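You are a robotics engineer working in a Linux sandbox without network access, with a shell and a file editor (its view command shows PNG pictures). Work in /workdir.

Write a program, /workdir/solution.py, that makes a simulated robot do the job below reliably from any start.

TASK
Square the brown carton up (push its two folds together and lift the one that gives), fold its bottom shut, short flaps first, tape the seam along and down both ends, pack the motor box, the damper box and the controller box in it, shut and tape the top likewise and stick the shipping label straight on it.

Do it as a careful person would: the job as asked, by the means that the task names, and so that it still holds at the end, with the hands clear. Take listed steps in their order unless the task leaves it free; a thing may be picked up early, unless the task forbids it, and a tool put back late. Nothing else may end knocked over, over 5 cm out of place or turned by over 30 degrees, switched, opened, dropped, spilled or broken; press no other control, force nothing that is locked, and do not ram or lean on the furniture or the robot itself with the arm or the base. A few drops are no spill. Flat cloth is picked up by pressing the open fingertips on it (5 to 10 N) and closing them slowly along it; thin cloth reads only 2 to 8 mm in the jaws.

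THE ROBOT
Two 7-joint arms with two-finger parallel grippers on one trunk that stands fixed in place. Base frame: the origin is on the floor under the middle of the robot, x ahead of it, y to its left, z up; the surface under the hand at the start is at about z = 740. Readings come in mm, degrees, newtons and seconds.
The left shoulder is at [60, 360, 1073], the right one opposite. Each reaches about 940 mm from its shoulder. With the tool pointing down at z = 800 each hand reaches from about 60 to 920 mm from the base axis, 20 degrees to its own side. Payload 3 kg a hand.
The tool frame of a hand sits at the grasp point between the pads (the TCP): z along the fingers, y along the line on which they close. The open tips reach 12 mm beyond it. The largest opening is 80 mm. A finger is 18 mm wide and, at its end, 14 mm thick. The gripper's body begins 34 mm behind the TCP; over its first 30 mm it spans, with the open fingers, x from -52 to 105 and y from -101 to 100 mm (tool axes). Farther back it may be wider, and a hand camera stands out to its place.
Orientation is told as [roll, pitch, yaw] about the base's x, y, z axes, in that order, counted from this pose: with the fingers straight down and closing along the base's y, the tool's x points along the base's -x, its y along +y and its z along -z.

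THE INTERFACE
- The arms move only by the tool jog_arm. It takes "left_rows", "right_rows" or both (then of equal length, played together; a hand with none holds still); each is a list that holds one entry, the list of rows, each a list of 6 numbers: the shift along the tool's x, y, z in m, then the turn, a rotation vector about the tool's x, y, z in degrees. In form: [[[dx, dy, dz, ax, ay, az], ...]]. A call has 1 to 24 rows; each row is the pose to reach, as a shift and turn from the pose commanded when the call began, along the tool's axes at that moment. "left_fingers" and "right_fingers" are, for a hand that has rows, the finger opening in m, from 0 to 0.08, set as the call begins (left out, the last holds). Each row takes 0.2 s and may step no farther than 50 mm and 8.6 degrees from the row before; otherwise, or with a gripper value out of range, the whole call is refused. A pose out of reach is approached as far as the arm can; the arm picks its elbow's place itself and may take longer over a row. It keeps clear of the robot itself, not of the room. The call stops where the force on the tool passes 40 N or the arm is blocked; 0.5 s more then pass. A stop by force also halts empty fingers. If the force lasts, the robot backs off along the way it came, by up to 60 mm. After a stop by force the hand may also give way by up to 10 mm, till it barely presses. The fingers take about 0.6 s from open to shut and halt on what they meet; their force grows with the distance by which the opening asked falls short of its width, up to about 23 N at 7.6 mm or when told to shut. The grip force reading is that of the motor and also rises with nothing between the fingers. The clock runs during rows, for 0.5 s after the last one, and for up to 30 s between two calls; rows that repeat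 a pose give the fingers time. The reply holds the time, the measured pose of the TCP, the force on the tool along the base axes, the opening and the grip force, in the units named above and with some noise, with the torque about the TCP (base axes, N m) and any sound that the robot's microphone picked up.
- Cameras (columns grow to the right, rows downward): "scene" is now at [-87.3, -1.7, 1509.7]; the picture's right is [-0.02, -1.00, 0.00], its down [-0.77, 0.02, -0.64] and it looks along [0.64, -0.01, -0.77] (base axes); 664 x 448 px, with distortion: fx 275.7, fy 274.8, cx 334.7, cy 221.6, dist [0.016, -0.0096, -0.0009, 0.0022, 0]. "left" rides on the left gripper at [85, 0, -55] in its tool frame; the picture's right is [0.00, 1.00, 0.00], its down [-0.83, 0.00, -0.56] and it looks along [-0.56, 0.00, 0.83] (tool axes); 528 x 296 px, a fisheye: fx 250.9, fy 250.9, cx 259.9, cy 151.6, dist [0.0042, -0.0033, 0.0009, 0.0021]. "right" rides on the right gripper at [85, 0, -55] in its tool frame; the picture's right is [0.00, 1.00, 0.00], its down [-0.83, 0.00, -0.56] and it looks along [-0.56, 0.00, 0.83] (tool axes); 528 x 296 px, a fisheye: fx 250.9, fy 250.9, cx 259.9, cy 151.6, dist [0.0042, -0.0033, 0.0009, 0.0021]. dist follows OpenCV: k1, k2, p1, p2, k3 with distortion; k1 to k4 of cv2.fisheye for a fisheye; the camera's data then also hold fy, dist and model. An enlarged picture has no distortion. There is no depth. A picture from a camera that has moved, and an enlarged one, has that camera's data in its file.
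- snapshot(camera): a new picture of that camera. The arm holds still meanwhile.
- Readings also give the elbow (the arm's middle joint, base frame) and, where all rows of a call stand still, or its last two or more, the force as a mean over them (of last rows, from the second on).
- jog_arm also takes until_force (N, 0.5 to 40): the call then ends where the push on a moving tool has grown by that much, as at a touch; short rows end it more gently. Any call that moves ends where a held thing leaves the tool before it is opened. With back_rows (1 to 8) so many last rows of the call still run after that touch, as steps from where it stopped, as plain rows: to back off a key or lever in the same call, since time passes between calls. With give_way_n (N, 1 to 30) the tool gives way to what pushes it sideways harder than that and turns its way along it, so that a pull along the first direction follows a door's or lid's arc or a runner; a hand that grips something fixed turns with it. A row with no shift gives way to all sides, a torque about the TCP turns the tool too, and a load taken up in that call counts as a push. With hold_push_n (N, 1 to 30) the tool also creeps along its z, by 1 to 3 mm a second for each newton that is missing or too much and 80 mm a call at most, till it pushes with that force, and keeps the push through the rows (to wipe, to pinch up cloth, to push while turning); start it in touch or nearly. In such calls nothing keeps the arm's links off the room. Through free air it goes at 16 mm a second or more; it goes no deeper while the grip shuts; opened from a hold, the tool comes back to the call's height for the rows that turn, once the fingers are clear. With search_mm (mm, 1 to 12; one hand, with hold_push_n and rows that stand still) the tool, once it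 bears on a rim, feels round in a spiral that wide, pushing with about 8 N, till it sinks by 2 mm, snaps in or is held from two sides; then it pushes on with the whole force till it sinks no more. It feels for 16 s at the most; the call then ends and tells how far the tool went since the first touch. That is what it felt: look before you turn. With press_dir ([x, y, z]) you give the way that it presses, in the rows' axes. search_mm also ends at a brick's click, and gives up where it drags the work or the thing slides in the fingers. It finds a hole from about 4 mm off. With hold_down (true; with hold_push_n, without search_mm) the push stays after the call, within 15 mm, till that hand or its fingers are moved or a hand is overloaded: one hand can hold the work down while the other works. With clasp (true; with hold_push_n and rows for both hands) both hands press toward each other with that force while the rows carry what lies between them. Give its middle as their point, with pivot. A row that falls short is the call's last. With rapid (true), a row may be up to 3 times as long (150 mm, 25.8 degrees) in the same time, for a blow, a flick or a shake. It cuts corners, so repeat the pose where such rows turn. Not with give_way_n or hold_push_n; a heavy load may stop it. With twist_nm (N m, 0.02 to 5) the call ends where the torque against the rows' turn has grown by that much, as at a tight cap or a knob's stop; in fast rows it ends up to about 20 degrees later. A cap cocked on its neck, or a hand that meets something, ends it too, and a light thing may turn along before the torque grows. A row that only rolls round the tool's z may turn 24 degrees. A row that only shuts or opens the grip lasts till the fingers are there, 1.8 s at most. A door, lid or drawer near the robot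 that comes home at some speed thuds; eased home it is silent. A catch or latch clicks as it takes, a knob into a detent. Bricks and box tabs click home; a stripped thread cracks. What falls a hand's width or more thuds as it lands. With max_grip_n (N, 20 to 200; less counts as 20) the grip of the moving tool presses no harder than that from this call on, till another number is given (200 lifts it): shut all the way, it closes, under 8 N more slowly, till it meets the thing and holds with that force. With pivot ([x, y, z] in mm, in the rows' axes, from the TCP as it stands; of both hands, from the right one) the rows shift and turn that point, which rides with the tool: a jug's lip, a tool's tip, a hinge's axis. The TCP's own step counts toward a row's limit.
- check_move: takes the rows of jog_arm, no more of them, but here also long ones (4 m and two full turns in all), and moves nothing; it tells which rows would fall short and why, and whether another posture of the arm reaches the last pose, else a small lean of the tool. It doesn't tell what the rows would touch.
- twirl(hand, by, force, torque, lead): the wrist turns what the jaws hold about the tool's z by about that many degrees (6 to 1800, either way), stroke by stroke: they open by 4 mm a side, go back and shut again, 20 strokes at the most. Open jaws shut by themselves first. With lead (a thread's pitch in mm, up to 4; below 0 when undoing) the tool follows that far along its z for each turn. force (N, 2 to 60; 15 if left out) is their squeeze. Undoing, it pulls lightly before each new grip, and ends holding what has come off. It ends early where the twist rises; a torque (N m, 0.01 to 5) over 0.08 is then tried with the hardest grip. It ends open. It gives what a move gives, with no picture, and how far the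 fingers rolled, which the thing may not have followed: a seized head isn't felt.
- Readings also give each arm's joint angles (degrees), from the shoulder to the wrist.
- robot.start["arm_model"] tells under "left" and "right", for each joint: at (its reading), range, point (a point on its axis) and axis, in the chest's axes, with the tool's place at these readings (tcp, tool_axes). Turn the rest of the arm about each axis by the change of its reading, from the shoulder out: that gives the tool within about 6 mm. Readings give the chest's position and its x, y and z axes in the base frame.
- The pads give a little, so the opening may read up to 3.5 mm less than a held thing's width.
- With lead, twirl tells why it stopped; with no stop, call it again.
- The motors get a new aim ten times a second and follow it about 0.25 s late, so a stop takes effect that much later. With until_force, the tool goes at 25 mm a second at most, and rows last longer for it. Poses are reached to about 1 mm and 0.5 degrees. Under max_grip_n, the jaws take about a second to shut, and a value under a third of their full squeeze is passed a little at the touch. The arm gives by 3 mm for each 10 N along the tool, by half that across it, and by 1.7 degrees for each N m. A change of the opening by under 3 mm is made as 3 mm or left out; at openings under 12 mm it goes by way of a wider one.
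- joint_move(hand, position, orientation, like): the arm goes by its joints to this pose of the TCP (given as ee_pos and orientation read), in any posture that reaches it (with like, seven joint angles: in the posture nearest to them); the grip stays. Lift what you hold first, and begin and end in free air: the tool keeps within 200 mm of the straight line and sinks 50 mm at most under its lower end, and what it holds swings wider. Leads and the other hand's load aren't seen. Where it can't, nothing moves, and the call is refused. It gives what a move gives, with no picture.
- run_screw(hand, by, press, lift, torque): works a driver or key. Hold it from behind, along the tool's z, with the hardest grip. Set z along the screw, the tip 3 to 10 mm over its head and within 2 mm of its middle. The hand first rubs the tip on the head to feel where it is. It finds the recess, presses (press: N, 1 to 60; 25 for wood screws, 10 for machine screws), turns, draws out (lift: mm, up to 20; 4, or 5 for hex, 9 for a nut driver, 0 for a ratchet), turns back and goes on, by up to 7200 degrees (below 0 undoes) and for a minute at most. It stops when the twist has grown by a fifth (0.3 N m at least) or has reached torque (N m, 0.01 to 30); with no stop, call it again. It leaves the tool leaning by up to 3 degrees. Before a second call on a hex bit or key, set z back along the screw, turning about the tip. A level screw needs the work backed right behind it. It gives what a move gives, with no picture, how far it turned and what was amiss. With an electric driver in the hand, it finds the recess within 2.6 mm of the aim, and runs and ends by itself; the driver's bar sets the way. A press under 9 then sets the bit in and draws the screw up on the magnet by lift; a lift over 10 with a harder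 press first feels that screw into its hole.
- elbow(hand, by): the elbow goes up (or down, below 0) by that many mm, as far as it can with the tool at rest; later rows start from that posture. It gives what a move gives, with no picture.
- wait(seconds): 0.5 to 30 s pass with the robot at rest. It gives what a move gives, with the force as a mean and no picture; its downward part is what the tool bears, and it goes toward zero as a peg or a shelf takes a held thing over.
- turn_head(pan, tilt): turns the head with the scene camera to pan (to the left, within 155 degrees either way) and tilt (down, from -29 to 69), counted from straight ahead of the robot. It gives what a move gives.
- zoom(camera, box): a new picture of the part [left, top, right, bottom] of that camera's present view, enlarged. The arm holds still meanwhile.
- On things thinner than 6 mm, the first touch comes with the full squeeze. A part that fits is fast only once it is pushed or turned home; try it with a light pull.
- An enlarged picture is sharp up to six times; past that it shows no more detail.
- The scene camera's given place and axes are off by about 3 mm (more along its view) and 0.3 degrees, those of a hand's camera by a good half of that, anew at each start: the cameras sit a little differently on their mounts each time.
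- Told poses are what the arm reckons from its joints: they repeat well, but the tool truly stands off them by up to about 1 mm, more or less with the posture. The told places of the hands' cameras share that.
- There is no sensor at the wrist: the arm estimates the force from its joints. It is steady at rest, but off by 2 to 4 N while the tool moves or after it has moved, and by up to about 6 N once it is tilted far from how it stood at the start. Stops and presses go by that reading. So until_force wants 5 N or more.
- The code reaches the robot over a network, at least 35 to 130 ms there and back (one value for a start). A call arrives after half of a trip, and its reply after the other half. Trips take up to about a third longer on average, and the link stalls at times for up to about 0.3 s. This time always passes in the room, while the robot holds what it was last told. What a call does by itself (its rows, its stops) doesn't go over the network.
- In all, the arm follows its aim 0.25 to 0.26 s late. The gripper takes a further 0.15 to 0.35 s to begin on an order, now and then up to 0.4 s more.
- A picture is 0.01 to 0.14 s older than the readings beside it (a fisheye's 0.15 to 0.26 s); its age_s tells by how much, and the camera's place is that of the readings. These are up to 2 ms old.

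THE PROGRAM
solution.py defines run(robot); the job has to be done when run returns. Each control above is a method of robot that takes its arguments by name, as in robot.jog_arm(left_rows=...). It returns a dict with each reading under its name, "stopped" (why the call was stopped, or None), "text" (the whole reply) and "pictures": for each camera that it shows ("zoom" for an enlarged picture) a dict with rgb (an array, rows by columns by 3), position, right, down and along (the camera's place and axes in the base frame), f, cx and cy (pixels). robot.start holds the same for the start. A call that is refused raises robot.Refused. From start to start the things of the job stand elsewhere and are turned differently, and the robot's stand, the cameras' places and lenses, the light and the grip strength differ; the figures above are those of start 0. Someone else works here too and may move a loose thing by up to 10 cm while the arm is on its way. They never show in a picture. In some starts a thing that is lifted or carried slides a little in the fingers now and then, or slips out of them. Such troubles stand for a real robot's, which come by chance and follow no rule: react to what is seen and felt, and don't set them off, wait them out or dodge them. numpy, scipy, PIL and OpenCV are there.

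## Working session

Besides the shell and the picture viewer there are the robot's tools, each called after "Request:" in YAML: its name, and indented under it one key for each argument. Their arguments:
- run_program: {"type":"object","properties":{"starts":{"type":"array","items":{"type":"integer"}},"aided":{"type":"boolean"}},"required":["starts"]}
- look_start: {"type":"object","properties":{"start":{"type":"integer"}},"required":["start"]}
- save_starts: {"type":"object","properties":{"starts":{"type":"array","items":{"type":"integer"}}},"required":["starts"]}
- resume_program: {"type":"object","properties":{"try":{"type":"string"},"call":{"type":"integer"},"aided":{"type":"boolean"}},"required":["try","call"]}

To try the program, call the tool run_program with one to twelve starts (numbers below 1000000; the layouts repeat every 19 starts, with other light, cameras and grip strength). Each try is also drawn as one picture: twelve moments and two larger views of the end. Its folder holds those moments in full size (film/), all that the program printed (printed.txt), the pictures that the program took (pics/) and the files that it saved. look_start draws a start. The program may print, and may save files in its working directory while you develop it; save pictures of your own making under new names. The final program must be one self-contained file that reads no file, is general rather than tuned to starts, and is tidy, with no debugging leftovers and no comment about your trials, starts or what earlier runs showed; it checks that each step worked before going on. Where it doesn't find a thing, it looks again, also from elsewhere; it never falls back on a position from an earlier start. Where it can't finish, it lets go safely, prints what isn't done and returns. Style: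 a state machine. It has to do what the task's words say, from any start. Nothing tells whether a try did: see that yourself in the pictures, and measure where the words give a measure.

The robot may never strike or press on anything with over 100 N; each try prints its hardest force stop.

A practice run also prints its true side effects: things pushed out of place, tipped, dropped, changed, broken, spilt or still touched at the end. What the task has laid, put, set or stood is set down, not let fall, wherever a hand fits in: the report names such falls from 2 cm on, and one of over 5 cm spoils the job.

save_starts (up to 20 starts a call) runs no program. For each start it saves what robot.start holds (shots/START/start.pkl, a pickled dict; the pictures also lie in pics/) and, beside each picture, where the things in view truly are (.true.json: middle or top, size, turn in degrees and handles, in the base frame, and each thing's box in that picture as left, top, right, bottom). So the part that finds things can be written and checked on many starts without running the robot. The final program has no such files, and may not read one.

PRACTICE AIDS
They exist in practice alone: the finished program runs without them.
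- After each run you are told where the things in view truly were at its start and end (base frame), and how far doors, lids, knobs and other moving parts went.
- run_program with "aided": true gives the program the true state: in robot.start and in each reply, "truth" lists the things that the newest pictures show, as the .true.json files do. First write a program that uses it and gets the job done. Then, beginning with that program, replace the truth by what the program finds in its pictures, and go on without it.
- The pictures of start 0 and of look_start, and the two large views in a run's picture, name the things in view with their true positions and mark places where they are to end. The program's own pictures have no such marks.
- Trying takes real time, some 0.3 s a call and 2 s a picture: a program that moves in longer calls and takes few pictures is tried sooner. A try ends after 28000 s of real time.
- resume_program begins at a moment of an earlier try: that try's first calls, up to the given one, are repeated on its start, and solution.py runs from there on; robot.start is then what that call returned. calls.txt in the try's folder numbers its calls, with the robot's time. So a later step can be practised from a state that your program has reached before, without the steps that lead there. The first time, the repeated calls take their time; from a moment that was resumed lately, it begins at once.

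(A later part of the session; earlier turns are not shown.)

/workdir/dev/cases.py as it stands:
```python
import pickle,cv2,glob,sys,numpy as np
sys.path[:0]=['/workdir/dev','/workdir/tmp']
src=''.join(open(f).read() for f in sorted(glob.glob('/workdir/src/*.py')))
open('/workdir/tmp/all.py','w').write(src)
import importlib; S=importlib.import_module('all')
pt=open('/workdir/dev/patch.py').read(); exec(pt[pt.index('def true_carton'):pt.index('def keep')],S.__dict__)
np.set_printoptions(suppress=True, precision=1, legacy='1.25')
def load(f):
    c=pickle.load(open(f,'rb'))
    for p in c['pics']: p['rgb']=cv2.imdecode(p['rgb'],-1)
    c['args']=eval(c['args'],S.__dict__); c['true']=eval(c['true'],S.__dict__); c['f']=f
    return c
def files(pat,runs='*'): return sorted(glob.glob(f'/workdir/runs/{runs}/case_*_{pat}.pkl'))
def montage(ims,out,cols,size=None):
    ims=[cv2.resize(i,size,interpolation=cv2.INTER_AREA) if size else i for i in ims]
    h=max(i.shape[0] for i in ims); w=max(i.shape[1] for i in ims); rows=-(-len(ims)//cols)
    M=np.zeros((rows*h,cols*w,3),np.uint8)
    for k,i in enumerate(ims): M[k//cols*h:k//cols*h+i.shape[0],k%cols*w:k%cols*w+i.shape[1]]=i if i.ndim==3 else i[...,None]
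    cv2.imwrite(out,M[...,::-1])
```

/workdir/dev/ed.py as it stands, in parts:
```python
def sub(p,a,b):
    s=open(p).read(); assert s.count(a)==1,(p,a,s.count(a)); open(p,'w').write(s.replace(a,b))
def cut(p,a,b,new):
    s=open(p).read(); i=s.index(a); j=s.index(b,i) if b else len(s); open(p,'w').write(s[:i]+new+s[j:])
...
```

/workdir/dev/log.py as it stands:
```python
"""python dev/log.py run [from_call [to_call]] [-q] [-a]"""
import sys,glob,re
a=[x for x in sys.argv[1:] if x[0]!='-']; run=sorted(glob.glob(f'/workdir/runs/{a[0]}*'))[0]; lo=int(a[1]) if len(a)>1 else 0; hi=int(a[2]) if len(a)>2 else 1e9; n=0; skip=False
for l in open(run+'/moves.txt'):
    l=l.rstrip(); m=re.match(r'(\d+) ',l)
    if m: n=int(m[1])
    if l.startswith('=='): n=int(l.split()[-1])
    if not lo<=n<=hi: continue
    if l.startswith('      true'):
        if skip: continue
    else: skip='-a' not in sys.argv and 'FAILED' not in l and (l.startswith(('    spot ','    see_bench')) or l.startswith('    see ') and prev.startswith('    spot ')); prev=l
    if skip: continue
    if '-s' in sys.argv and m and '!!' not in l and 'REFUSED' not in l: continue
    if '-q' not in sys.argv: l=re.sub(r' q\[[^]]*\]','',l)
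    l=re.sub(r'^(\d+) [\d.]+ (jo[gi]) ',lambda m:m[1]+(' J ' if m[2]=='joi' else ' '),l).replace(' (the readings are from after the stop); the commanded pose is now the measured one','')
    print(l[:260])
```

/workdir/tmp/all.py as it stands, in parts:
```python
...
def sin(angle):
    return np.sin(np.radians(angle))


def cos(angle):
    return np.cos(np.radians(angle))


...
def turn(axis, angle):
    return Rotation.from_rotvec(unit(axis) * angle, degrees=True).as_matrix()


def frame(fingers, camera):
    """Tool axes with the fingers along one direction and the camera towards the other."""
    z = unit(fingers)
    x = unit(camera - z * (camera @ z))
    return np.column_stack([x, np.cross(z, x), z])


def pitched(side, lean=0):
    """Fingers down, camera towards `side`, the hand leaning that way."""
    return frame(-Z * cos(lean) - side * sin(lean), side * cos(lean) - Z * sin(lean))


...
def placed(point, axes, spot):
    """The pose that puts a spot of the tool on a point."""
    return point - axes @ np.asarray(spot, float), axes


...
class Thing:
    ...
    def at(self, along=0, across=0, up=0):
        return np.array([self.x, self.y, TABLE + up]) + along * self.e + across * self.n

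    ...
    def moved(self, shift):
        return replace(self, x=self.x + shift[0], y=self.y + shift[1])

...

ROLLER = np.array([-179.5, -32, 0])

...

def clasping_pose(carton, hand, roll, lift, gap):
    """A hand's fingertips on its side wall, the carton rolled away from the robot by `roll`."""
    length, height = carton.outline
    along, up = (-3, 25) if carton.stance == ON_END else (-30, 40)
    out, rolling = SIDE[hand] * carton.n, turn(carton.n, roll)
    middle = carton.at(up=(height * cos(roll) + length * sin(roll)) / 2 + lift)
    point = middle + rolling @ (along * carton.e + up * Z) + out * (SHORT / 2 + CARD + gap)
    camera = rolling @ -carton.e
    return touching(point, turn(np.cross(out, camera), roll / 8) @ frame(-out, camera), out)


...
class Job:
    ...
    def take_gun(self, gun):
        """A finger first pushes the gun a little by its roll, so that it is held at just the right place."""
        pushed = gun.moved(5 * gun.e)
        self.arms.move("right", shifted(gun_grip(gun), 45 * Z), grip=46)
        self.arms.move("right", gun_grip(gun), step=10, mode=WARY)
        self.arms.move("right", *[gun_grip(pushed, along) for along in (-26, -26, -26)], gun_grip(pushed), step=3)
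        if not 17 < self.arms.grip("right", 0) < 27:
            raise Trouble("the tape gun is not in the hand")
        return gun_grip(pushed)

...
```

```bash
cd /workdir && cat src/g_eyes.py; cat dev/ed.py dev/patch.py dev/x_hold.py
```

```text
# ---------------------------------------------------------------- seeing

CAMERA_PLACE = np.array([85.0, 0, -55])
CAMERA_AXES = np.array([[0, 1, 0], [-0.827, 0, -0.562], [-0.562, 0, 0.827]])
CARTON, TAPE, GUN, LABEL = "carton", "tape", "tape gun", "shipping label"

# Hue, its tolerance and least strength, counted from the colour of the table.
TINTS = {CARTON: (-58, 11, 0.24), TAPE: (-60, 9, 0.6), GUN: (-8, 13, 0.5), "motor box": (133, 22, 0.25),
         "damper box": (-80, 10, 0.48), "controller box": (-143, 22, 0.33)}


class Lost(Trouble):
    """A thing is not where it was looked for."""


class View:
    """A picture without distortion, and where it was taken from."""

    def __init__(self, picture, table_tint=None):
        self.origin = np.array(picture["position"])
        self.axes = np.array([picture["right"], picture["down"], picture["along"]])
        self.f, self.centre = picture["f"], np.array([picture["cx"], picture["cy"]])
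        levels = np.log(cv2.GaussianBlur(picture["rgb"].astype(np.float32), (0, 0), 0.8) + 4)
        self.light = levels[..., 1]
        self.pixels = np.dstack(np.indices(self.light.shape)[::-1])
        tint = levels[..., [0, 2]] - levels[..., [1]]
        self.table_tint = self.find_table_tint(tint) if table_tint is None else table_tint
        red, blue = np.moveaxis(tint - self.table_tint, 2, 0)
        self.hue, self.strength = np.degrees(np.arctan2(blue, red)), np.hypot(red, blue)

    def find_table_tint(self, tint):
        """Of the greys at table height the table's is the bluest."""
        greys = tint[self.within((400, 800), (-600, 200)) & (np.abs(tint).max(2) < 0.3)]
        if len(greys) < 500:
            raise Lost("the table is not in view")
        blueness = greys[:, 1] - greys[:, 0]
        return np.median(greys[np.abs(blueness - np.percentile(blueness, 75)) < 0.04], axis=0)

    def project(self, points):
        rays = (points - self.origin) @ self.axes.T
        return rays[..., :2] / np.maximum(rays[..., 2:], 5) * self.f + self.centre

    def lift(self, pixels, up=0):
        """The points at a height over the table that pixels show."""
        rays = (pixels - self.centre) / self.f @ self.axes[:2] + self.axes[2]
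        return self.origin + rays * (TABLE + up - self.origin[2]) / np.minimum(rays[..., 2:], -1e-3)

    def within(self, xs, ys, up=0):
        x, y, _ = np.moveaxis(self.lift(self.pixels, up), 2, 0)
        return (x > xs[0]) & (x < xs[1]) & (y > ys[0]) & (y < ys[1])

    def scale(self, point):
        return self.f / ((point - self.origin) @ self.axes[2])

    def cover(self, solids):
        """The pixels that some convex solids would cover."""
        mask = np.zeros(self.light.shape, np.uint8)
        for solid in solids:
            cv2.fillConvexPoly(mask, cv2.convexHull((self.project(solid) * 16).astype(np.int32)), 1, shift=4)
        return mask

    def tinted(self, name):
        hue, tolerance, strength = TINTS[name]
        return (np.abs(wrap(self.hue - hue)) < tolerance) & (self.strength > strength)

    def table(self):
        return self.strength < 0.05

    def white(self):
        return (self.strength < 0.22) & (self.light > np.percentile(self.light[self.table()], 60) + 0.25)

    def clue(self, name, where=True, convex=False):
        """For each pixel: 1 where it shows the thing, -1 where it does not, 0 where it may hide it."""
        if name == LABEL:
            return np.where(closed(self.white() & where, 5), 1, -1).astype(np.float32)
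        own, plain = self.tinted(name), self.strength < TINTS[name][2]
        own &= where
        if convex or name in BOX_SIZES:
            own = filled(own & largest_patch(closed(opened(own, 2), self.f // 25)))
            plain |= self.tinted(CARTON)
        return np.where(own, 1, np.where(plain, -1, 0)).astype(np.float32)

    def carton_clue(self, expected):
        """Tape may be on the carton or on a roll beside it; what is packed or stuck on is part of the carton."""
        clue = self.clue(CARTON, convex=expected.sealed)
        if expected.stance == UPRIGHT:
            clue[binary_fill_holes(clue > 0)] = 1
        if not expected.sealed:
            clue[opened(self.tinted(TAPE), 5)] = 0
        return clue


def closed(mask, size):
    return cv2.morphologyEx(mask.astype(np.uint8), cv2.MORPH_CLOSE, np.ones((int(size),) * 2)) > 0


def opened(mask, size):
    return cv2.morphologyEx(mask.astype(np.uint8), cv2.MORPH_OPEN, np.ones((int(size),) * 2)) > 0


def largest_patch(mask):
    _, patches, stats, _ = cv2.connectedComponentsWithStats(mask.astype(np.uint8), connectivity=4)
    return patches == 1 + stats[1:, cv2.CC_STAT_AREA].argmax() if len(stats) > 1 else mask


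def filled(mask):
    hull = np.zeros(mask.shape, np.uint8)
    if mask.any():
        cv2.fillConvexPoly(hull, cv2.convexHull(cv2.findNonZero(mask.astype(np.uint8))), 1)
    return hull > 0


class Fit:
    """Matches a thing's outline to the clues in some views."""

    def __init__(self, name, views, clues=None):
        self.name, self.views = name, views
        self.clues = [cv2.GaussianBlur(clue, (0, 0), 1.2) for clue in clues or [view.clue(name) for view in views]]

    def score(self, thing):
        solids = thing.solids()
        return sum(float(cv2.multiply(clue, view.cover(solids), dtype=cv2.CV_32F).sum())
                   for view, clue in zip(self.views, self.clues))

    def improve(self, thing, steps, halvings):
        """Pattern search over some of a thing's fields."""
        best = self.score(thing)
        for scale in 0.5 ** np.arange(halvings + 1):
            for _ in range(12):
                before = best
                for (name, step), sign in product(steps.items(), (1, -1)):
                    trial = replace(thing, **{name: getattr(thing, name) + sign * step * scale})
                    score = self.score(trial)
                    if score > best + 2 * step * scale:
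                        thing, best = trial, score
                if best == before:
                    break
        return thing

    def best(self, guesses, steps, halvings):
        rough = [self.improve(guess, steps, 1) for guess in guesses]
        return self.improve(max(rough, key=self.score), steps, halvings)

    def match(self, thing):
        """The share of the telling pixels in and near the outline that agree with it, in the worst view."""
        shares = []
        for view, clue in zip(self.views, self.clues):
            cover = view.cover(thing.solids())
            near = cv2.dilate(cover, np.ones((3, 3)), iterations=int(np.sqrt(cover.sum()) / 12)) > cover
            inside = clue[cover > 0]
            agreed, against = (inside > 0.3).sum(), (inside < -0.3).sum() + (clue[near] > 0.3).sum()
            shares.append(agreed / max(agreed + against, 0.3 * cover.sum(), 1))
        return min(shares)

    def checked(self, thing, least):
        if self.match(thing) < least:
            raise Lost(f"the {self.name} is not to be seen")
        return thing


def density(view, mask, size):
    """The share of a mask in a square of some size on the table, round each pixel."""
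    return cv2.blur(mask.astype(np.float32), (int(size * view.scale(np.array([600, -150, TABLE]))),) * 2)


def peak(view, values, up):
    return view.lift(view.pixels.reshape(-1, 2)[values.argmax()], up)[:2]


def see_bench(view):
    table = opened(view.table() & ~view.white() & view.within((200, 1100), (-800, 500)), 3)
    table &= largest_patch(closed(table | opened(view.tinted(CARTON), 9), 7))
    x, y, _ = view.lift(view.pixels[table]).T
    front, left = np.percentile(x, 0.3) - 2, np.percentile(y, 99.7) + 4
    white = opened(view.white(), 3)
    border = white & ~np.roll(white, -1, axis=0) & np.roll(view.table() & ~white, -4, axis=0)
    foot = view.lift(view.pixels[border & view.within((front + 300, front + 600), (left - 780, left - 220))])
    if len(foot) < 50:
        raise Lost("the leaflet is not to be seen")
    lines = [(yaw, depth) for yaw in np.arange(-15, 15.5, 1) for depth in (foot @ heading(yaw))[::5]]
    yaw, depth = max(lines, key=lambda line: (np.abs(foot @ heading(line[0]) - line[1]) < 4).sum())
    ends = np.percentile(foot[np.abs(foot @ heading(yaw) - depth) < 5] @ heading(yaw + 90), (1, 99))
    middle = depth * heading(yaw) + ends.mean() * heading(yaw + 90)
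    return Bench(front, left, Block(*middle[:2], yaw, 0, max(420, 830 - np.ptp(ends)), 265))


def on_bench(view, bench, up):
    return view.within((bench.front - 40, bench.front + 560), (bench.left - 980, bench.left + 110), up)


def spot(name, view, bench):
    """Find the gun, the label or a box anywhere on the table."""
    clue = view.clue(name, on_bench(view, bench, 30))
    if name == LABEL:
        dark = view.light < np.median(view.light[view.table()]) - 0.4
        place = peak(view, density(view, clue > 0, 65) ** 2 * density(view, dark & view.table(), 150), 75)
        guesses = [Label(*place, yaw) for yaw in (140, 180, 220)]
    elif name == GUN:
        place = peak(view, density(view, clue > 0, 65), 55)
        guesses = [Gun(*(place - along * heading(yaw)[:2]), yaw) for yaw in range(-60, 61, 30) for along in (36, -89)]
    else:
        place = peak(view, density(view, clue > 0, 70), 25)
        guesses = [Block(*place, yaw, *BOX_SIZES[name]) for yaw in (0, 45, 90, 135)]
    fit = Fit(name, [view], [clue])
    return fit.checked(fit.best(guesses, dict(x=8, y=8, yaw=10), 3), 0.5)


def see(name, view, expected):
    """Measure the gun, the label or a box from near by."""
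    near = view.within((expected.x - 200, expected.x + 200), (expected.y - 110, expected.y + 110), 40)
    fit = Fit(name, [view], [view.clue(name, near)])
    guesses = [replace(expected, yaw=expected.yaw + angle) for angle in (0, -15, 15)]
    return fit.checked(fit.best(guesses, dict(x=4, y=4, yaw=4), 4), 0.75)


def spot_carton(view, bench, expected):
    """Find the carton anywhere on the table, in one of some expected shapes."""
    card = opened(view.tinted(CARTON) & ~view.tinted(TAPE), 3)
    patch = largest_patch(card & on_bench(view, bench, 0))
    if patch.sum() < 500:
        raise Lost("the carton is not to be seen")
    guesses = []
    for carton, angle in product(expected, (0, -30, 30)):
        carton = replace(carton, yaw=carton.yaw + angle)
        outline = carton.blocks()[0]
        shift = view.lift(view.pixels[patch].mean(0), outline.height / 2) - outline.at()
        guesses.append(carton.moved(shift))
    fit = Fit(CARTON, [view], [view.carton_clue(expected[-1])])
    return fit.checked(fit.best(guesses, dict(x=16, y=16, yaw=8), 3), 0.7)


def see_carton(views, expected):
    """Measure the carton from two sides; it should be much like one of those expected."""
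    fit = Fit(CARTON, views, [view.carton_clue(expected[-1]) for view in views])
    steps = dict(x=6, y=6, yaw=3)
    carton = fit.best(expected, steps, 1)
    if carton.shear > 2 and carton.stance != ON_END:
        steps["shear"] = 4
    if carton.stance in (BOTTOM_UP, UPRIGHT) and not carton.sealed:
        steps.update(left=8, right=8)
        for flap in ("left", "right", "near", "far"):
            carton = max((replace(carton, **{flap: getattr(carton, flap) + change}) for change in range(-90, 91, 15)),
                         key=lambda trial: fit.score(trial) - 8 * abs(getattr(trial, flap) - getattr(carton, flap)))
    return fit.checked(fit.improve(carton, steps, 4), 0.85)


def see_tape(views, carton):
    """Whether tape covers the seam and the near end: each stretch is redder than the card beside it."""
    def redness(view, along, across, up):
        patch = view.cover([carton.spread(grid(along, across, carton.rim + np.array(up)))]) > 0
        return np.median(view.strength[patch] * cos(view.hue[patch])) if patch.any() else np.nan

    def taped(view, along, up):
        bare = np.mean([redness(view, along, across, up) for across in ((36, 60), (-60, -36))])
        return redness(view, along, (-8, 8), up) > bare + 0.08

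    seam = all(any(taped(view, (along, along + 20), (2,)) for view in views) for along in range(-100, 100, 20))
    return seam and all(taped(views[0], (-LONG / 2 - CARD,), up) for up in ((-10, -22), (-22, -34)))


def see_label(views, carton):
    """Measure the label on top of the carton, if it is there."""
    tops = [view.cover(carton.part(0, 0, LONG + 10, SHORT + 20, 0, carton.rim).solids()) > 0 for view in views]
    fit = Fit(LABEL, views, [np.where(filled(opened(view.white() & top, 3)), 1, -1).astype(np.float32)
                             for view, top in zip(views, tops)])
    label = fit.improve(stuck_label(carton), dict(x=8, y=8, yaw=4), 4)
    return label if fit.match(label) > 0.6 else None


def see_packed(name, views, carton):
    """Whether a few square centimetres of a box's colour show in the carton's mouth."""
    mouth = carton.part(0, 0, LONG, SHORT, 0, carton.rim).solids()
    return any((opened(view.tinted(name), 3) * view.cover(mouth)).sum() > 300 * view.scale(carton.at(up=50)) ** 2
               for view in views)


class Eyes:
    """Takes enlarged pictures of places in the room."""

    def __init__(self, robot, arms):
        self.robot, self.arms = robot, arms
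        self.cameras = robot.start["pictures"]
        self.table_tints = {}
        self.scene_error = np.zeros(3)

    def close_up(self, name, point, radius):
        camera = self.cameras[name]
        if name in HANDS:
            origin, axes = self.arms.pose(name)
            ray = CAMERA_AXES @ (axes.T @ (point - origin) - CAMERA_PLACE)
            pixel = unit(ray[:2]) * np.arccos(unit(ray)[2])
            reach = radius / np.linalg.norm(ray)
        else:
            ray = np.array([camera["right"], camera["down"], camera["along"]]) @ (point - camera["position"])
            pixel, reach = ray[:2] / ray[2], radius / ray[2]
        corners = camera["f"] * (pixel + [[-reach], [reach]]) + (camera["cx"], camera["cy"])
        box = np.clip(corners, 0, np.array(camera["rgb"].shape[1::-1]) - 1)
        picture = self.robot.zoom(camera=name, box=box.astype(int).ravel().tolist())["pictures"]["zoom"]
        view = View(picture, self.table_tints.get(name))
        self.table_tints[name] = view.table_tint
        if name == "scene":
            view.origin -= self.scene_error
        return view

    def overview(self):
        return self.close_up("scene", np.array([620, -180, TABLE]), 450)
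def sub(p,a,b):
    s=open(p).read(); assert s.count(a)==1,(p,a,s.count(a)); open(p,'w').write(s.replace(a,b))
def cut(p,a,b,new):
    s=open(p).read(); i=s.index(a); j=s.index(b,i) if b else len(s); open(p,'w').write(s[:i]+new+s[j:])
A,B,C,D,E,F,G,J=['/workdir/src/'+n+'.py' for n in 'a_geometry b_kinematics c_things d_poses e_arms f_plans g_eyes h_job'.split()]
# ---- development aid (not part of the final program)
import json, pickle, traceback, time, sys
from PIL import Image
np.set_printoptions(suppress=True, precision=1, legacy='1.25')
class Spy:
    def __init__(s, robot):
        s.robot=robot; s.Refused=robot.Refused; s.n=RESUME[0] if RESUME else 0; s.truth={}; s.log=open('moves.txt','w'); s.peak=0
        s.start=dict(robot.start)
        if RESUME:
            if 'left_ee_pos' not in s.start: s.start=dict(s.wait(seconds=0.5))
            s.start['pictures']={c:s.snapshot(camera=c)['pictures'][c] for c in('scene','left','right')}
        s.take(s.start)
    def take(s,r):
        for t in r.get('truth',[]): s.truth[t['name']]=dict(t,n=s.n)
    def __getattr__(s,name):
        def call(**k):
            s.n+=1
            fr=[f for f in traceback.extract_stack() if f.name in Job.__dict__ and f.name!='run' or f.name=='<module>'][-9:]; fr=[fr[0]]+[f for f in fr if f.name!='<module>']; where=' '.join(f'{f.name}:{f.lineno}' for f in fr[1:][:1]+fr[2:][-1:])
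            try: r=getattr(s.robot,name)(**k)
            except s.Refused as e:
                s.log.write(f'{s.n} {name} {where} REFUSED {e}\n'); s.log.flush(); raise
            s.take(r)
            for p in r.get('pictures',{}).values(): p['truth']=r.get('truth'); p['n']=s.n; p['camera_name']=k.get('camera')
            if 'left_ee_pos' in r:
                hs=[h for h in HANDS if h+'_rows' in k or k.get('hand')==h]
                ex=[l for l in r['text'].split('\n') if l and not l.startswith(('clock','left_','right_','chest','head','left joints','right joints','stops so far'))]
                s.log.write(f"{s.n} {r['clock']} {name[:3]} {where} "+' '.join(f"| {h[0]} {np.round(r[h+'_ee_pos']).astype(int).tolist()} F{np.round(r[h+'_wrist_force']).astype(int).tolist()} w{r[h+'_grip_width']:.0f} q{np.round(r[h+'_joint angles']).astype(int).tolist()}".replace(', ',',') for h in hs)+(' !! '+' / '.join(ex) if ex else '')+'\n'); s.log.flush()
                if any('reach' in l for l in ex): print('   reach',s.n,where,ex[0][:170])
            return r
        return call
def true_carton(T,guess):
    c=T['brown carton']; w=T['brown carton back wall']; now=lambda k,d: T[k]['now'] if k in T and T[k]['n']>=c['n']-2 else d
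    f=np.array(c['centre']); b=np.array(w['centre']); shear=180-w['now']
    if c['tilt']<45: return Carton(f[0],f[1],c['yaw'],LYING,shear)
    m=(f+b)/2; st=UPRIGHT if m[2]<820 else ON_END if m[2]<861 else BOTTOM_UP
    ref=guess.yaw if guess and guess.stance!=LYING else -20
    if st==ON_END: yaw=ref+wrap(c['yaw']-90-ref,180); m=m-37*heading(yaw)
    else: yaw=ref+wrap(c['yaw']-ref,180)
    if st==ON_END: return Carton(m[0],m[1],yaw,st,90,90,90,90,90)
    end='top' if st==UPRIGHT else 'bottom'; g=guess if guess and guess.stance==st else Carton(0,0,0,st)
    near,far=('right','left') if st==UPRIGHT else('left','right')
    return Carton(m[0],m[1],yaw,st,shear if st==BOTTOM_UP else 180-shear,now(f'brown carton back {end} flap',g.left),now(f'brown carton front {end} flap',g.right),now(f'brown carton {near} {end} flap',g.near),now(f'brown carton {far} {end} flap',g.far))
def true_thing(T,name,guess=None):
    if name==GUN: t=T['red tape gun']; return Gun(*t['centre'][:2],t['yaw'])
    if name==LABEL: t=T['shipping label']; return Label(*t['centre'][:2],t['yaw']+270,t['centre'][2]-TABLE)
    t=T[name]; yaw=t['yaw']+(90 if name=='damper box' else 0)
    if guess: yaw=guess.yaw+wrap(yaw-guess.yaw,90 if name=='motor box' else 180)
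    return Block(*t['centre'][:2],yaw,*BOX_SIZES[name])
def true_bench(T):
    o=np.array(T['landing cloth']['centre'][:2])-[495,389] if 'landing cloth' in T else np.array([50,-50]); o=np.round(o/50)*50
    t=T.get('carton leaflet') or print('   no leaflet') or dict(centre=[o[0]+835,o[1]-120],yaw=-90)
    return Bench(335+o[0],330+o[1],Block(*t['centre'][:2],t['yaw']+90,193,420,265))
def brief(t):
    return type(t).__name__[0]+'('+' '.join(f'{v:.1f}' if isinstance(v,float) else str(v) for v in t.__dict__.values())+')' if isinstance(t,Thing) else str(t)
def keep(kind,pics,args,true):
    name=f"case_{pics[-1]['n']:03d}_{kind}.pkl"
    pickle.dump(dict(kind=kind,pics=[{k:(cv2.imencode('.png',v)[1] if k=='rgb' else v) for k,v in p.items()} for p in pics],args=repr(args),true=repr(true)),open(name,'wb'))
def instrument(spy):
    G=globals(); init=View.__init__
    def keeping(s,picture,*a,**k): init(s,picture,*a,**k); s.picture=dict(picture,table_tint=s.table_tint,position=s.origin)
    View.__init__=keeping
    def wrapit(fn,true_of=lambda a:None):
        real=G.get(fn)
        if not real: return
        def f(*a):
            isv=lambda x: isinstance(x,View) or isinstance(x,list) and x and isinstance(x[0],View)
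            pics=[v.picture for x in a if isv(x) for v in (x if isinstance(x,list) else [x])]; rest=tuple(x for x in a if not isv(x))
            try: true=true_of(a) if spy.truth else None
            except KeyError as e: true=None
            keep(fn+('_'+a[0][:3] if isinstance(a[0],str) else ''),pics,rest,true)
            t0=time.process_time(); err=None
            try: r=real(*a)
            except Trouble as e: r='FAILED '+str(e); err=e
            spy.log.write(f'    {fn} {a[0] if isinstance(a[0],str) else ""} {brief(r)} {time.process_time()-t0:.1f}s\n'+(f'      true {brief(true)}\n' if true else ''))
            if MODE=='aided' and true and fn in('see','see_carton') and pics[0]['camera_name']!='scene': return true
            if err: raise err
            return r
        G[fn]=f
    T=spy.truth
    fresh=lambda k: T[k]['n']>=spy.n-2 or None
    wrapit('see_bench')
    wrapit('spot',lambda a:true_thing(T,a[0]))
    wrapit('see',lambda a:true_thing(T,a[0],a[2]))
    wrapit('spot_carton',lambda a:true_carton(T,a[2][0]))
    wrapit('see_carton',lambda a:fresh('brown carton') and true_carton(T,a[1][0]))
    for fn in('see_tape','see_packed','see_label','see_held'): wrapit(fn)
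FIELDS=('bench','carton','outcome','things','squaring_site','folding_site','taping_site','gun_home','done')
def run(robot):
    spy=Spy(robot); instrument(spy); job=Job(spy); out=open('states.txt','w'); t0=time.time()
    names=[n for n,f in Job.__dict__.items() if callable(f) and n in STATE_NAMES]
    for n in names:
        def w(f=getattr(job,n),n=n):
            out.write(f"{spy.n} {dict({k:getattr(job,k) for k in FIELDS},state=n,err=job.eyes.scene_error.tolist(),aim={h:(a[0].tolist(),a[1].tolist()) for h,a in job.arms.aim.items()})!r}\n"); out.flush()
            spy.log.write(f'== {n} {spy.n}\n')
            if n in STOP_AT: print('stopping at',n,spy.n); raise SystemExit
            return f()
        w.__name__=n; setattr(job,n,w)
    state=job.survey
    if RESUME:
        d=eval(RESUME[1]); state=getattr(job,d.pop('state')); job.arms.aim={h:(np.array(a[0]),np.array(a[1])) for h,a in d.pop('aim').items()}; job.eyes.scene_error=np.array(d.pop('err')); job.__dict__.update(d)
    if MAX_TROUBLE is not None:
        lg=job.let_go; count=[0]
        def let_go():
            count[0]+=1
            if count[0]>MAX_TROUBLE: print('too much trouble',spy.n); raise SystemExit
            return lg()
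        job.let_go=let_go
    try: job.run(state)
    except SystemExit: pass
    json.dump(spy.truth,open('truth.json','w'))
    print('calls',spy.n,'real',round(time.time()-t0))
STATE_NAMES='survey clear_table slide_carton square stand_carton turn_for_short_flaps fold_short_flaps turn_for_long_flaps fold_long_flaps tape roll_over spread_flaps pack raise_flaps lay_label rub_label'.split()
STOP_AT=(); MAX_TROUBLE=1

_glide=Arms.glide; SHUT={}
def glide(s,*a,**k):
    hs=[h for h in HANDS if h in k]
    if k.get('grip') is not None:
        for h in hs: SHUT[h]=k['grip']==0
    _glide(s,*a,**k)
    fr=[f.name for f in traceback.extract_stack()]
    for h in hs:
        if (SHUT.get(h) and not(h=='left' and ('tape' in fr or 'rub_label' in fr or 'lay_label' in fr)) and not {'turn_carton','nudge'}&set(fr)) or 'lay_label' in fr and h=='right' and s.aim[h][0][2]<900:
            s.robot.snapshot(camera=h); p,R=s.pose(h); T=s.robot.truth
            c=[(np.linalg.norm(np.array(t['centre'])-p),n,t) for n,t in T.items() if t['n']==s.robot.n and n in('red tape gun','shipping label',*BOX_SIZES)]
            if c and min(c)[0]<130:
                _,n,t=min(c); s.robot.log.write(f"      held {n[:8]} {(R.T@(np.array(t['centre'])-p)).round().astype(int).tolist()} yaw {t['yaw']} tilt {t['tilt']} c {t['centre']} z {t['foot_top_z']}"+(f" h {(R.T@(np.array(t['handles'][0])-p)).round().astype(int).tolist()}" if 'handles' in t else '')+'\n')
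Arms.glide=glide; MAX_TROUBLE=3
```

```bash
cd /workdir && cat dev/x_gun.py; ls runs | tail -20; cat runs/084*/printed.txt | head -60
```

```text
def run(robot):
    spy=Spy(robot); job=Job(spy); arms=job.arms; job.look_round(); T=spy.truth
    def held(tag):
        spy.snapshot(camera='right'); p,R=arms.pose('right'); t=T['red tape gun']; c=R.T@(np.array(t['centre'])-p); h=R.T@(np.array(t['handles'][0])-p)
        d=h-c; print(tag,c.round(1),h.round(1),'ang',round(np.degrees(np.arctan2(-d[2],d[0])),1),'tilt',t['tilt'],'z',t['foot_top_z'],'w',arms.width('right'),'g',arms.reading['right_grasp_force'],'F',arms.force('right'))
    arms.rest('left')
    for lean,along,z in((0,-48,29),(15,-42,29),(19,-42,29),(16,-42,25)):
        def gg(gun,a=along): return gun.at(a,-18,z),pitched(-gun.e,lean)
        gun=job.look_down_at('right',GUN,gg(job.things[GUN])); pushed=gun.moved(5*gun.e); grip=gg(pushed)
        arms.move('right',shifted(gg(gun),45*Z),grip=46); arms.move('right',gg(gun),step=10,mode=WARY); print('##',lean,along,z); held('down')
        arms.move('right',*[gg(pushed,-28)]*3,grip,step=3); arms.grip('right',0); held('shut')
        arms.move('right',shifted(grip,70*Z),shifted(grip,190*Z),step=25); spy.wait(seconds=3); held('level')
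        up=(np.array([560,-420,1100.]),frame(heading(110),Z)@turn(Y,-lean))
        arms.move('right',up,step=25,swing=5); held('hang')
        arms.move('right',shifted(gg(gun),220*Z),shifted(gg(gun),20*Z),step=30,swing=5); held('back')
        arms.move('right',shifted(gg(gun),Z/2),step=5); arms.grip('right',50); arms.shift('right',50*Z,step=20); job.rise('right')
082_start49
082_start51
082_start52
082_start53
082_start54
082_start55
082_start56
083_start57
083_start58
083_start59
083_start62
083_start64
083_start67
083_start68
083_start69
083_start70
083_start72
083_start74
083_start75
084_start74
## 0 -48 29
down [-47.4  16.8   0.5] [46.8  2.2  0.5] ang 0.0 tilt 0 z [740.0, 798.0] w 45.9 g 0.1 F [-0.7 -0.6  0.1]
shut [-44.8  16.9   0.4] [48.4  1.8  0.4] ang 0.0 tilt 0 z [740.0, 798.0] w 22.1 g 21.1 F [-1.2 -0.8  2.1]
level [-42.5  17.7  13.8] [ 47.3   0.6 -14.4] ang 17.5 tilt 18 z [869.0, 1019.0] w 22.1 g 21.4 F [-1.5  0.5 -4.3]
hang [-42.6  17.4  14.2] [ 46.5   0.  -14.4] ang 17.8 tilt 108 z [902.0, 1212.0] w 22.1 g 21.3 F [ 0.9  2.5 -3.6]
back [-44.9  17.6   5.9] [48.5  0.7 -3.9] ang 6.0 tilt 6 z [739.0, 827.0] w 22.1 g 21.1 F [-2.1  0.1 -2.1]
## 15 -42 29
down [-41.3  20.4  11.2] [ 48.9   3.6 -13.1] ang 15.1 tilt 0 z [740.0, 798.0] w 45.9 g 0.1 F [0.3 0.9 0.7]
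shut [-41.4  18.6  11. ] [ 48.9   0.8 -13.3] ang 15.1 tilt 0 z [740.0, 798.0] w 22.1 g 21.4 F [-0.6 -2.   0. ]
level [-40.6  18.4  13.4] [ 48.7   0.4 -14.9] ang 17.6 tilt 3 z [919.0, 994.0] w 22.1 g 20.8 F [-0.9  0.  -2.4]
hang [-41.1  17.6  13.7] [ 47.5   0.3 -15.5] ang 18.2 tilt 93 z [902.0, 1212.0] w 22.1 g 21.2 F [ 2.5  1.5 -2.5]
back [-41.3  18.1  13.5] [ 47.6   1.1 -15.3] ang 17.9 tilt 3 z [750.0, 824.0] w 22.1 g 20.8 F [-1.   1.2 -1.5]
## 19 -42 29
down [-40.1  20.   14.4] [ 48.3   3.2 -15.5] ang 18.7 tilt 0 z [739.0, 799.0] w 45.9 g 0.0 F [ 0.9 -1.3  3.7]
shut [-41.6  18.   14.6] [ 46.9   0.8 -15.2] ang 18.6 tilt 0 z [739.0, 799.0] w 22.1 g 20.8 F [-1.1 -1.2  3.2]
level [-41.5  18.3  14.2] [ 47.1   0.2 -15.5] ang 18.6 tilt 0 z [928.0, 989.0] w 22.1 g 20.9 F [-0.7  0.8 -4. ]
hang [-41.3  17.2  14. ] [ 47.1   0.2 -15.2] ang 18.3 tilt 89 z [902.0, 1210.0] w 22.1 g 20.6 F [ 0.9  1.2 -2.5]
back [-41.9  18.1  14.6] [ 47.7   1.3 -15.2] ang 18.4 tilt 1 z [758.0, 820.0] w 22.1 g 21.4 F [-0.3 -0.9 -0.8]
## 16 -42 25
down [-42.3  20.2   8.3] [ 47.6   2.2 -17.3] ang 15.9 tilt 0 z [740.0, 798.0] w 45.9 g 0.1 F [-1.8  0.5  5.9]
shut [-41.3  18.7   7.9] [ 48.7   0.9 -17.5] ang 15.8 tilt 0 z [740.0, 798.0] w 22.1 g 20.8 F [-1.8  0.3  1.8]
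level [-42.   18.3   6.6] [ 48.5   0.4 -17.1] ang 14.7 tilt 0 z [929.0, 988.0] w 22.1 g 21.3 F [-0.9 -1.4 -4.2]
hang [-41.6  17.4   7.6] [ 48.1  -0.1 -17.4] ang 15.6 tilt 90 z [903.0, 1210.0] w 22.1 g 20.9 F [ 2.1  2.5 -2.9]
back [-41.5  18.4   8. ] [ 48.4   0.3 -17.6] ang 15.9 tilt 0 z [760.0, 818.0] w 22.1 g 21.2 F [-0.1  0.2 -2.7]
```

```bash
cd /workdir && cat dev/dry2.py dev/dryall.sh dev/build.py dev/tp.py
```

```text
"""dry run of src with a fake robot:  python dev/dry2.py starts..."""
import warnings; warnings.simplefilter('ignore')
import sys,glob,pickle,time,traceback,numpy as np
sys.path[:0]=['/workdir/dev','/workdir/tmp']
import ik,lays
src=''.join(open(f).read() for f in sorted(glob.glob('/workdir/src/*.py')))
open('/workdir/tmp/all.py','w').write(src)
import importlib; S=importlib.import_module('all')
pt=open('/workdir/dev/patch.py').read(); exec(pt[pt.index('def true_carton'):pt.index('def keep')],S.__dict__)
Rot=S.Rotation
np.set_printoptions(suppress=True, precision=1, legacy='1.25')
V='-v' in sys.argv
class Fake:
    class Refused(Exception): pass
    def __init__(s,start):
        s.start=pickle.load(open(f'/workdir/shots/{start}/start.pkl','rb')); s.n=0; s.rows=0; s.q={}; s.job=None; s.said=set()
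        s.P={h:(np.array(s.start[h+'_ee_pos']),Rot.from_euler('xyz',s.start[h+'_orientation'],degrees=True).as_matrix()@S.FINGERS_DOWN) for h in S.HANDS}; s.w={'left':80,'right':80}
    def rd(s):
        r={'clock':0,'stopped':None,'text':'clock\nheard: rip, snap','truth':[],'pictures':s.start['pictures']}
        fr={f.f_code.co_name:f for f,_ in traceback.walk_stack(None)}; F=[0,0,0]
        if 'break_folds' in fr: F=list(14*s.job.carton.e)
        for h,(p,R) in s.P.items():
            r.update({h+'_ee_pos':list(p),h+'_orientation':list(Rot.from_matrix(R@S.FINGERS_DOWN).as_euler('xyz',degrees=True)),h+'_wrist_force':F,h+'_grip_width':s.w[h]})
        return r
    def where(s):
        fr=[f for f in traceback.extract_stack() if f.name in S.Job.__dict__]; return ' '.join(f'{f.name}:{f.lineno}' for f in (fr[:1]+fr[1:][-1:]))
    def say(s,t):
        if (s.where(),t[:8]) not in s.said: print('   ',s.where(),t); s.said.add((s.where(),t[:8]))
    def jog_arm(s,**k):
        s.n+=1; QS={}
        for h in S.HANDS:
            if h+'_rows' not in k: QS[h]=[ik.best(h,*s.P[h])[1]]*24; continue
            p,R=s.P[h]; ms=[]; cl=[]
            if h+'_fingers' in k:
                s.w[h]=k[h+'_fingers']*1000
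                if s.w[h]==0:
                    fr={f.f_code.co_name:f for f,_ in traceback.walk_stack(None)}
                    s.w[h]=fr['take_box'].f_locals['box'].width if 'take_box' in fr else 3 if 'pinch' in fr else 22 if 'take_gun' in fr else 0
            rows=k[h+'_rows'][0]; s.rows+=len(rows)
            for i,r in enumerate(rows):
                q=p+R@np.array(r[:3])*1000; Q=R@Rot.from_rotvec(np.radians(r[3:])).as_matrix()
                if i%2==0 or i==len(rows)-1:
                    ms.append(ik.best(h,q,Q)); pts=S.hand_points((q,Q),s.w[h])
                    cl.append(min((S.clearance(pts,[t]),n) for n,t in list(s.job.things.items())+[('bench',s.job.bench)]) if s.job.bench else (99,''))
            QS[h]=[m[1] for m in ms]; s.P[h]=(q,Q); i=int(np.argmin([m[0] for m in ms]))
            if ms[i][0]<8: s.say(f'{h} margin {ms[i][0]:.0f} row {i+1}/{len(ms)} {ms[i][1]} sw {ms[i][2]}')
            w=s.where()
            if min(cl)[0]<6 and not any(x in w for x in('take_box','carry','release_box','park','pack','put_in','lay_gun','nudge','label')) and not(('tape' in w or 'gun' in w) and min(cl)[1]==S.GUN and h=='right'): s.say(f'{h} clear {min(cl)[0]:.0f} {min(cl)[1]}')
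        G=[(ik.gap(a,c),i) for i,(a,c) in enumerate(zip(QS['left'],QS['right'])) if a and c]
        if G and min(G)[0][0]<20 and min(G)[0][1] not in('H1H2','BT'): s.say(f'gap {min(G)}')
        return s.rd()
    def joint_move(s,hand,position,orientation,like=None):
        s.n+=1; s.P[hand]=(np.array(position),Rot.from_euler('xyz',orientation,degrees=True).as_matrix()@S.FINGERS_DOWN)
        Q={h:ik.best(h,*s.P[h]) for h in S.HANDS}
        if Q[hand][0]<8: s.say(f'{hand} JM margin {Q[hand]} {s.P[hand][0]}')
        elif all(q[1] for q in Q.values()):
            g=ik.gap(Q['left'][1],Q['right'][1])
            if g[0]<40 and g[1]!='BT': s.say(f'JM gap {g} '+str([s.P[h][0].round() for h in S.HANDS]))
        return s.rd()
    def elbow(s,**k): s.n+=1; s.packed=True; return s.rd()
    def wait(s,**k): s.n+=1; return s.rd()
    def zoom(s,**k): s.n+=1; return {'pictures':{'zoom':s.start['pictures']['scene']}}
import json,os
def truth(n):
    T=lays.T(n)
    f=f'/workdir/tmp/truth{n%19}.json'
    if os.path.exists(f):
        for k,t in json.load(open(f)).items(): T.setdefault(k,t)
    for t in T.values(): t['n']=0
    return T
if __name__=='__main__':
  for n in [int(a) for a in sys.argv[1:] if a[0]!='-']:
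    D=eval(open('/workdir/tmp/layouts.txt').read(),S.__dict__)[n]; print('== start',n,'front',round(D['bench'].front),'left',round(D['bench'].left),'leaf',round(D['bench'].leaflet.x),'gun',S.brief(D['things'][S.GUN]),'lab',S.brief(D['things'][S.LABEL]))
    R=Fake(n); job=S.Job(R); R.job=job; S.Eyes.close_up=lambda *a:None
    S.see_bench=lambda p:D['bench']; S.spot=lambda nm,p,b:job.things.get(nm) or D['things'][nm]; S.see=lambda nm,p,e:e
    S.see_tape=lambda *a:True; S.see_packed=lambda *a:R.packed; S.see_label=lambda v,c:S.stuck_label(c) if nm in('lay_label','rub_label') else None; S.spot_carton=lambda p,b,g:g[0] if g[0].x else D['carton']; S.see_carton=lambda p,e:e[0]
    state=job.survey
    def carry(name,hand,box,spot,f=job.carry): print(f'    {nm} carry {name[:3]} {hand[0]} {box.x:.0f},{box.y:.0f},{box.yaw:.0f} -> {spot.x:.0f},{spot.y:.0f},{spot.yaw:.0f}'); f(name,hand,box,spot)
    def nudge(name,room,f=job.nudge): b=job.things[name]; f(name,room); print('    nudge',name,(job.things[name].at()-b.at()).round())
    cp=S.__dict__.setdefault('cp0',S.choose_pinch)
    def pin(*a): r=cp(*a); return r
    S.choose_pinch=pin
    job.carry=carry; job.nudge=nudge
    try:
      for i in range(40):
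        job.tries=1+sum(1 for _ in ()) if i==0 else (job.tries+1 if state.__name__==nm and len(job.done)==nd else 1); nd=len(job.done)
        R.packed=False; t=time.process_time(); nm=state.__name__; before=dict(job.things); state(); state=job.next_state()
        if V: print(nm,R.n,R.rows,f'{time.process_time()-t:.1f}s')
        if nm=='survey': print('   ',S.brief(job.carton),'->',*[S.brief(x)[:22] for x in(job.squaring_site,job.folding_site,job.taping_site)],f'{time.process_time()-t:.1f}s', 'ratings',[round(f(x).rating(job.obstacles(*S.BOX_SIZES))) for f,x in((S.squaring_plan,job.squaring_site),(S.folding_plan,job.folding_site),(S.working_plan,job.taping_site))])
        if nm=='slide_carton': print('    slide',S.brief(job.carton))
        if time.process_time()-t>15: print('    slow',nm,round(time.process_time()-t))
        if not state or (nm=='square' and '-s' in sys.argv): break
    except (S.Trouble,KeyError) as e: print('   TROUBLE',nm,repr(e))
    print('    calls',R.n,'rows',R.rows)
export OMP_NUM_THREADS=1; cd /workdir; python dev/dry2.py >/dev/null
(timeout 560 python dev/dry2.py 0 1 2 3 4 5 6 7 8 9 > tmp/d0.txt 2>&1 & sleep 2; timeout 560 python dev/dry2.py 10 11 12 13 14 15 16 17 18 > tmp/d1.txt 2>&1; wait); cat tmp/d0.txt tmp/d1.txt | grep -v "right clear -[12] tape gun\|ratings\|calls" | sed 's/B(//g; s/== start \([0-9]*\).*/== \1/; s/array//g' | cut -c1-200 > tmp/d.txt
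"""python dev/build.py [final | aided | blind] [try call]  -> solution.py"""
import sys,glob,re
mode=sys.argv[1]
src=''.join(open(f).read() for f in sorted(glob.glob('/workdir/src/*.py')))
if mode!='final':
    res='None'
    extra=[a for a in sys.argv if a.endswith('.py')][1:]; sys.argv=[a for a in sys.argv if a not in extra]
    if len(sys.argv)>3:
        run=glob.glob(f'/workdir/runs/{sys.argv[2]}*')[0]
        for l in open(run+'/states.txt'):
            k,rest=l.split(' ',1)
            if k==sys.argv[3]: res=repr((int(k),rest.strip()))
        assert res!='None'
    src+=f'\nMODE={mode!r}\nRESUME={res}\n'+open('/workdir/dev/patch.py').read()
    for f in extra: src+=open(f).read()
open('/workdir/solution.py','w').write(src)
"""compact taping log: python dev/tp.py run [nth tape visit] [max lines]"""
import sys,re,glob
sys.path[:0]=['/workdir/dev','/workdir/tmp']
import cases; from all import *
run=glob.glob(f'/workdir/runs/{sys.argv[1]}*')[0]; nth=int(sys.argv[2]) if len(sys.argv)>2 else 0
txt=open(run+'/moves.txt').read(); sec=[s for s in txt.split('\n== ') if s.startswith('tape ')][nth]; n=sec.split()[1]
c=eval([l for l in open(run+'/states.txt') if l.split()[0]==n][-1].split(' ',1)[1])['carton']; print(cases.S.brief(c), re.findall('true C.*',txt[:txt.index('== tape '+n)])[-1])
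for l in sec.split('\n'):
    m=re.match(r'(\d+) .*(lay_tape|take_gun|lay_gun):\d+ \| r (\[.*?\]) F(\[.*?\]) w(\d+) q\S+(.*)',l)
    if m:
        p=(np.array(eval(m[3]))-c.at(up=c.rim))@np.array([c.e,c.n,Z]).T; print(m[1],m[2],p.round().astype(int).tolist(),(np.array(eval(m[4]))@np.array([c.e,c.n,Z]).T).round().astype(int).tolist(),m[5],m[6].replace('heard: ','')[:70],end='')
    elif 'held red' in l: print('  ',re.findall(r'\[.*?\]',l)[0],re.findall(r'\[.*?\]',l)[-1])
    elif 'see_' in l or 'true C' in l: print(l[:110])
```

```bash
cd /workdir && cp -r src tmp/src_084 && python - <<'E'
import sys; sys.path.insert(0,'dev')
from ed import *
cut(D,'ROLLER = np.array','def clasping_pose','''GUN_LEAN = 18.5
ROLLER = np.array([-185.5, -32, 0])


def gun_grip(gun, along=-44):
    """The jaws on the handle, leaning so that its end bears on the camera's housing and the gun cannot droop."""
    return gun.at(along, -18, 29), pitched(-gun.e, GUN_LEAN)


def taping_pose(carton, along, up, tilt=0, longer=0):
    """The right hand with the gun's roller at a place in the plane of the seam."""
    axes = frame(carton.n, Z * cos(tilt) - carton.e * sin(tilt))
    point, _ = placed(carton.at(along, 0, carton.rim + up), axes, ROLLER - longer * X)
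    return point, axes @ turn(Y, -GUN_LEAN)


''')
sub(J,"pushed = gun.moved(5 * gun.e)","pushed = gun.moved(7 * gun.e)")
sub(J,"*[gun_grip(pushed, along) for along in (-26, -26, -26)], gun_grip(pushed), step=3)","*[gun_grip(pushed, -30)] * 3, gun_grip(pushed), step=3)")
E
python dev/log.py 083_start68 -q 2>&1 | tail -70 | cut -c1-220
```

```text
246 J pack:1818 view:1355 | l [574,-132,1154] F[1,1,0] w60 q[33,26,13,73,-1,75,-35]
    see_carton  C(599.3 -276.2 7.8 upright 92.5 -37.5 -41.0 0 0 False) 0.6s
      true C(599.5 -279.5 8.0 upright 92.5 -38.5 -39.2 0.0 0.0 False)
    see_packed motor box True 0.0s
== pack 248
    see_packed damper box False 0.0s
249 J pack:1816 nudge:1502 | r [430,-500,1120] F[3,-1,1] w69 q[-6,-30,-13,140,-6,69,-60]
250 J pack:1816 approach:1306 | l [634,171,1020] F[0,2,3] w60 q[-8,13,37,117,-60,60,-66]
251 pack:1816 look_down_at:1415 | l [635,171,931] F[0,2,3] w80 q[-4,23,33,118,-70,58,-56]
    see damper box B(606.9 143.9 54.5 70 45 35 0) 0.2s
      true B(607.0 142.0 55.0 70 45 35 0)
253 pack:1816 nudge:1505 | l [611,148,824] F[0,2,3] w20 q[2,35,29,116,-79,58,-43]
254 pack:1816 nudge:1506 | l [628,167,796] F[-2,1,5] w20 q[1,39,27,115,-85,55,-41] !! stopped in row 7 (left hand): the force on the tool changed by as much as was asked; the commanded pose now lies on the row's line, as
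255 let_go:2008 let_go:1340 | l [628,168,796] F[1,2,2] w40 q[1,38,27,115,-85,55,-40]
256 let_go:2008 rise:1322 | l [630,164,1020] F[1,3,1] w40 q[-5,13,35,117,-59,60,-66]
257 J let_go:2008 let_go:1340 | l [390,599,1120] F[0,2,1] w40 q[-20,-27,-14,138,-7,69,-60]
== survey 257
    spot_carton  C(600.0 -279.2 7.8 upright 92.5 -37.5 -41.0 0 0 False) 0.2s
      true C(599.5 -279.5 8.0 upright 92.5 -38.5 -39.2 0.0 0.0 False)
259 J survey:1518 view:1355 | r [575,-426,1154] F[2,1,2] w69 q[-2,-8,-7,115,7,72,-92]
260 J survey:1518 view:1355 | l [575,-136,1154] F[0,2,0] w40 q[33,26,13,72,-1,76,-35]
    see_carton  C(599.6 -278.5 7.4 upright 93.0 -38.0 -38.0 0 0 False) 0.7s
      true C(599.5 -279.5 8.0 upright 92.5 -38.5 -39.2 0.0 0.0 False)
== pack 262
    see_packed damper box False 0.0s
263 J pack:1816 nudge:1502 | r [430,-500,1120] F[2,2,2] w69 q[-6,-30,-13,140,-6,69,-60]
264 J pack:1816 approach:1306 | l [635,170,1020] F[0,2,2] w40 q[-7,14,37,117,-60,60,-66]
265 pack:1816 look_down_at:1415 | l [634,170,930] F[0,1,1] w80 q[-4,23,33,118,-70,58,-56]
    see damper box B(607.6 145.2 54.5 70 45 35 0) 0.2s
      true B(607.0 142.0 55.0 70 45 35 0)
267 pack:1816 nudge:1505 | l [612,151,825] F[0,0,2] w20 q[1,35,30,117,-80,58,-42]
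268 pack:1816 nudge:1506 | l [628,169,798] F[-1,4,3] w20 q[1,38,27,115,-84,55,-41] !! stopped in row 7 (left hand): the force on the tool changed by as much as was asked; the commanded pose now lies on the row's line, as
269 let_go:2008 let_go:1340 | l [627,169,798] F[-1,2,4] w40 q[1,38,27,115,-84,56,-41]
270 let_go:2008 rise:1322 | l [631,167,1020] F[0,1,0] w40 q[-5,13,35,117,-59,60,-66]
271 J let_go:2008 let_go:1340 | l [389,600,1120] F[1,0,1] w40 q[-20,-28,-14,138,-7,69,-60]
== survey 271
    spot_carton  C(598.0 -278.9 7.4 upright 93.0 -38.0 -38.0 0 0 False) 0.3s
      true C(599.5 -279.5 8.0 upright 92.5 -38.5 -39.2 0.0 0.0 False)
273 J survey:1518 view:1355 | r [573,-424,1153] F[1,0,1] w69 q[-4,-8,-6,116,8,72,-92]
274 J survey:1518 view:1355 | l [572,-134,1154] F[0,2,0] w40 q[34,25,12,74,0,75,-36]
    see_carton  C(599.5 -277.4 7.4 upright 93.0 -37.5 -38.5 0 0 False) 0.6s
      true C(599.5 -279.5 8.0 upright 92.5 -38.5 -39.2 0.0 0.0 False)
== pack 276
    see_packed damper box False 0.0s
277 J pack:1816 nudge:1502 | r [430,-500,1119] F[1,3,1] w69 q[-6,-30,-13,140,-7,69,-60]
278 J pack:1816 approach:1306 | l [634,170,1020] F[-1,2,2] w40 q[-8,13,37,117,-60,60,-66]
279 pack:1816 look_down_at:1415 | l [634,170,930] F[1,3,2] w80 q[-4,23,34,118,-70,58,-55]
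    see damper box B(607.5 145.7 54.8 70 45 35 0) 0.2s
      true B(607.0 142.0 55.0 70 45 35 0)
281 pack:1816 nudge:1505 | l [611,150,824] F[1,2,1] w20 q[2,35,29,117,-80,58,-42]
282 pack:1816 nudge:1506 | l [628,170,797] F[-2,3,5] w20 q[0,39,28,115,-85,55,-41] !! stopped in row 7 (left hand): the force on the tool changed by as much as was asked; the commanded pose now lies on the row's line, as
283 let_go:2008 let_go:1340 | l [628,170,797] F[0,2,2] w40 q[0,39,28,115,-85,55,-41]
284 let_go:2008 rise:1322 | l [630,166,1021] F[0,2,0] w40 q[-5,12,35,118,-59,60,-66]
285 J let_go:2008 let_go:1340 | l [390,600,1120] F[0,2,1] w40 q[-20,-28,-14,138,-7,68,-60]
== survey 285
    spot_carton  C(598.1 -280.4 7.4 upright 93.0 -37.5 -38.5 0 0 False) 0.3s
      true C(599.5 -279.5 8.0 upright 92.5 -38.5 -39.2 0.0 0.0 False)
287 J survey:1518 view:1355 | r [573,-426,1153] F[1,-1,2] w69 q[-2,-8,-7,116,7,72,-92]
288 J survey:1518 view:1355 | l [572,-136,1154] F[0,3,0] w40 q[33,26,13,73,-1,76,-35]
    see_carton  C(599.6 -277.4 7.8 upright 93.0 -38.0 -39.0 0 0 False) 0.6s
      true C(599.5 -279.5 8.0 upright 92.5 -38.5 -39.2 0.0 0.0 False)
== pack 290
    see_packed damper box False 0.0s
291 J pack:1817 put_in:1826 | l [390,600,1120] F[1,1,0] w40 q[-19,-28,-15,138,-8,69,-60]
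292 J pack:1817 approach:1306 | r [591,119,1018] F[0,-1,2] w69 q[44,55,-3,40,0,104,-8]
293 pack:1817 look_down_at:1415 | r [590,118,920] F[0,2,4] w80 q[44,54,-3,55,0,89,-8]
    see damper box B(607.3 144.7 -125.0 70 45 35 0) 0.2s
      true B(607.0 142.0 -125.0 70 45 35 0)
295 pack:1817 take_box:1429 | r [593,125,812] F[1,0,2] w67 q[44,64,-2,53,-2,80,-11]
296 pack:1817 take_box:1431 | r [595,125,785] F[0,0,5] w67 q[44,66,-2,53,-2,77,-10] !! stopped in row 5 (right hand): the force on the tool changed by as much as was asked; the commanded pose now lies on the row's line, 
```

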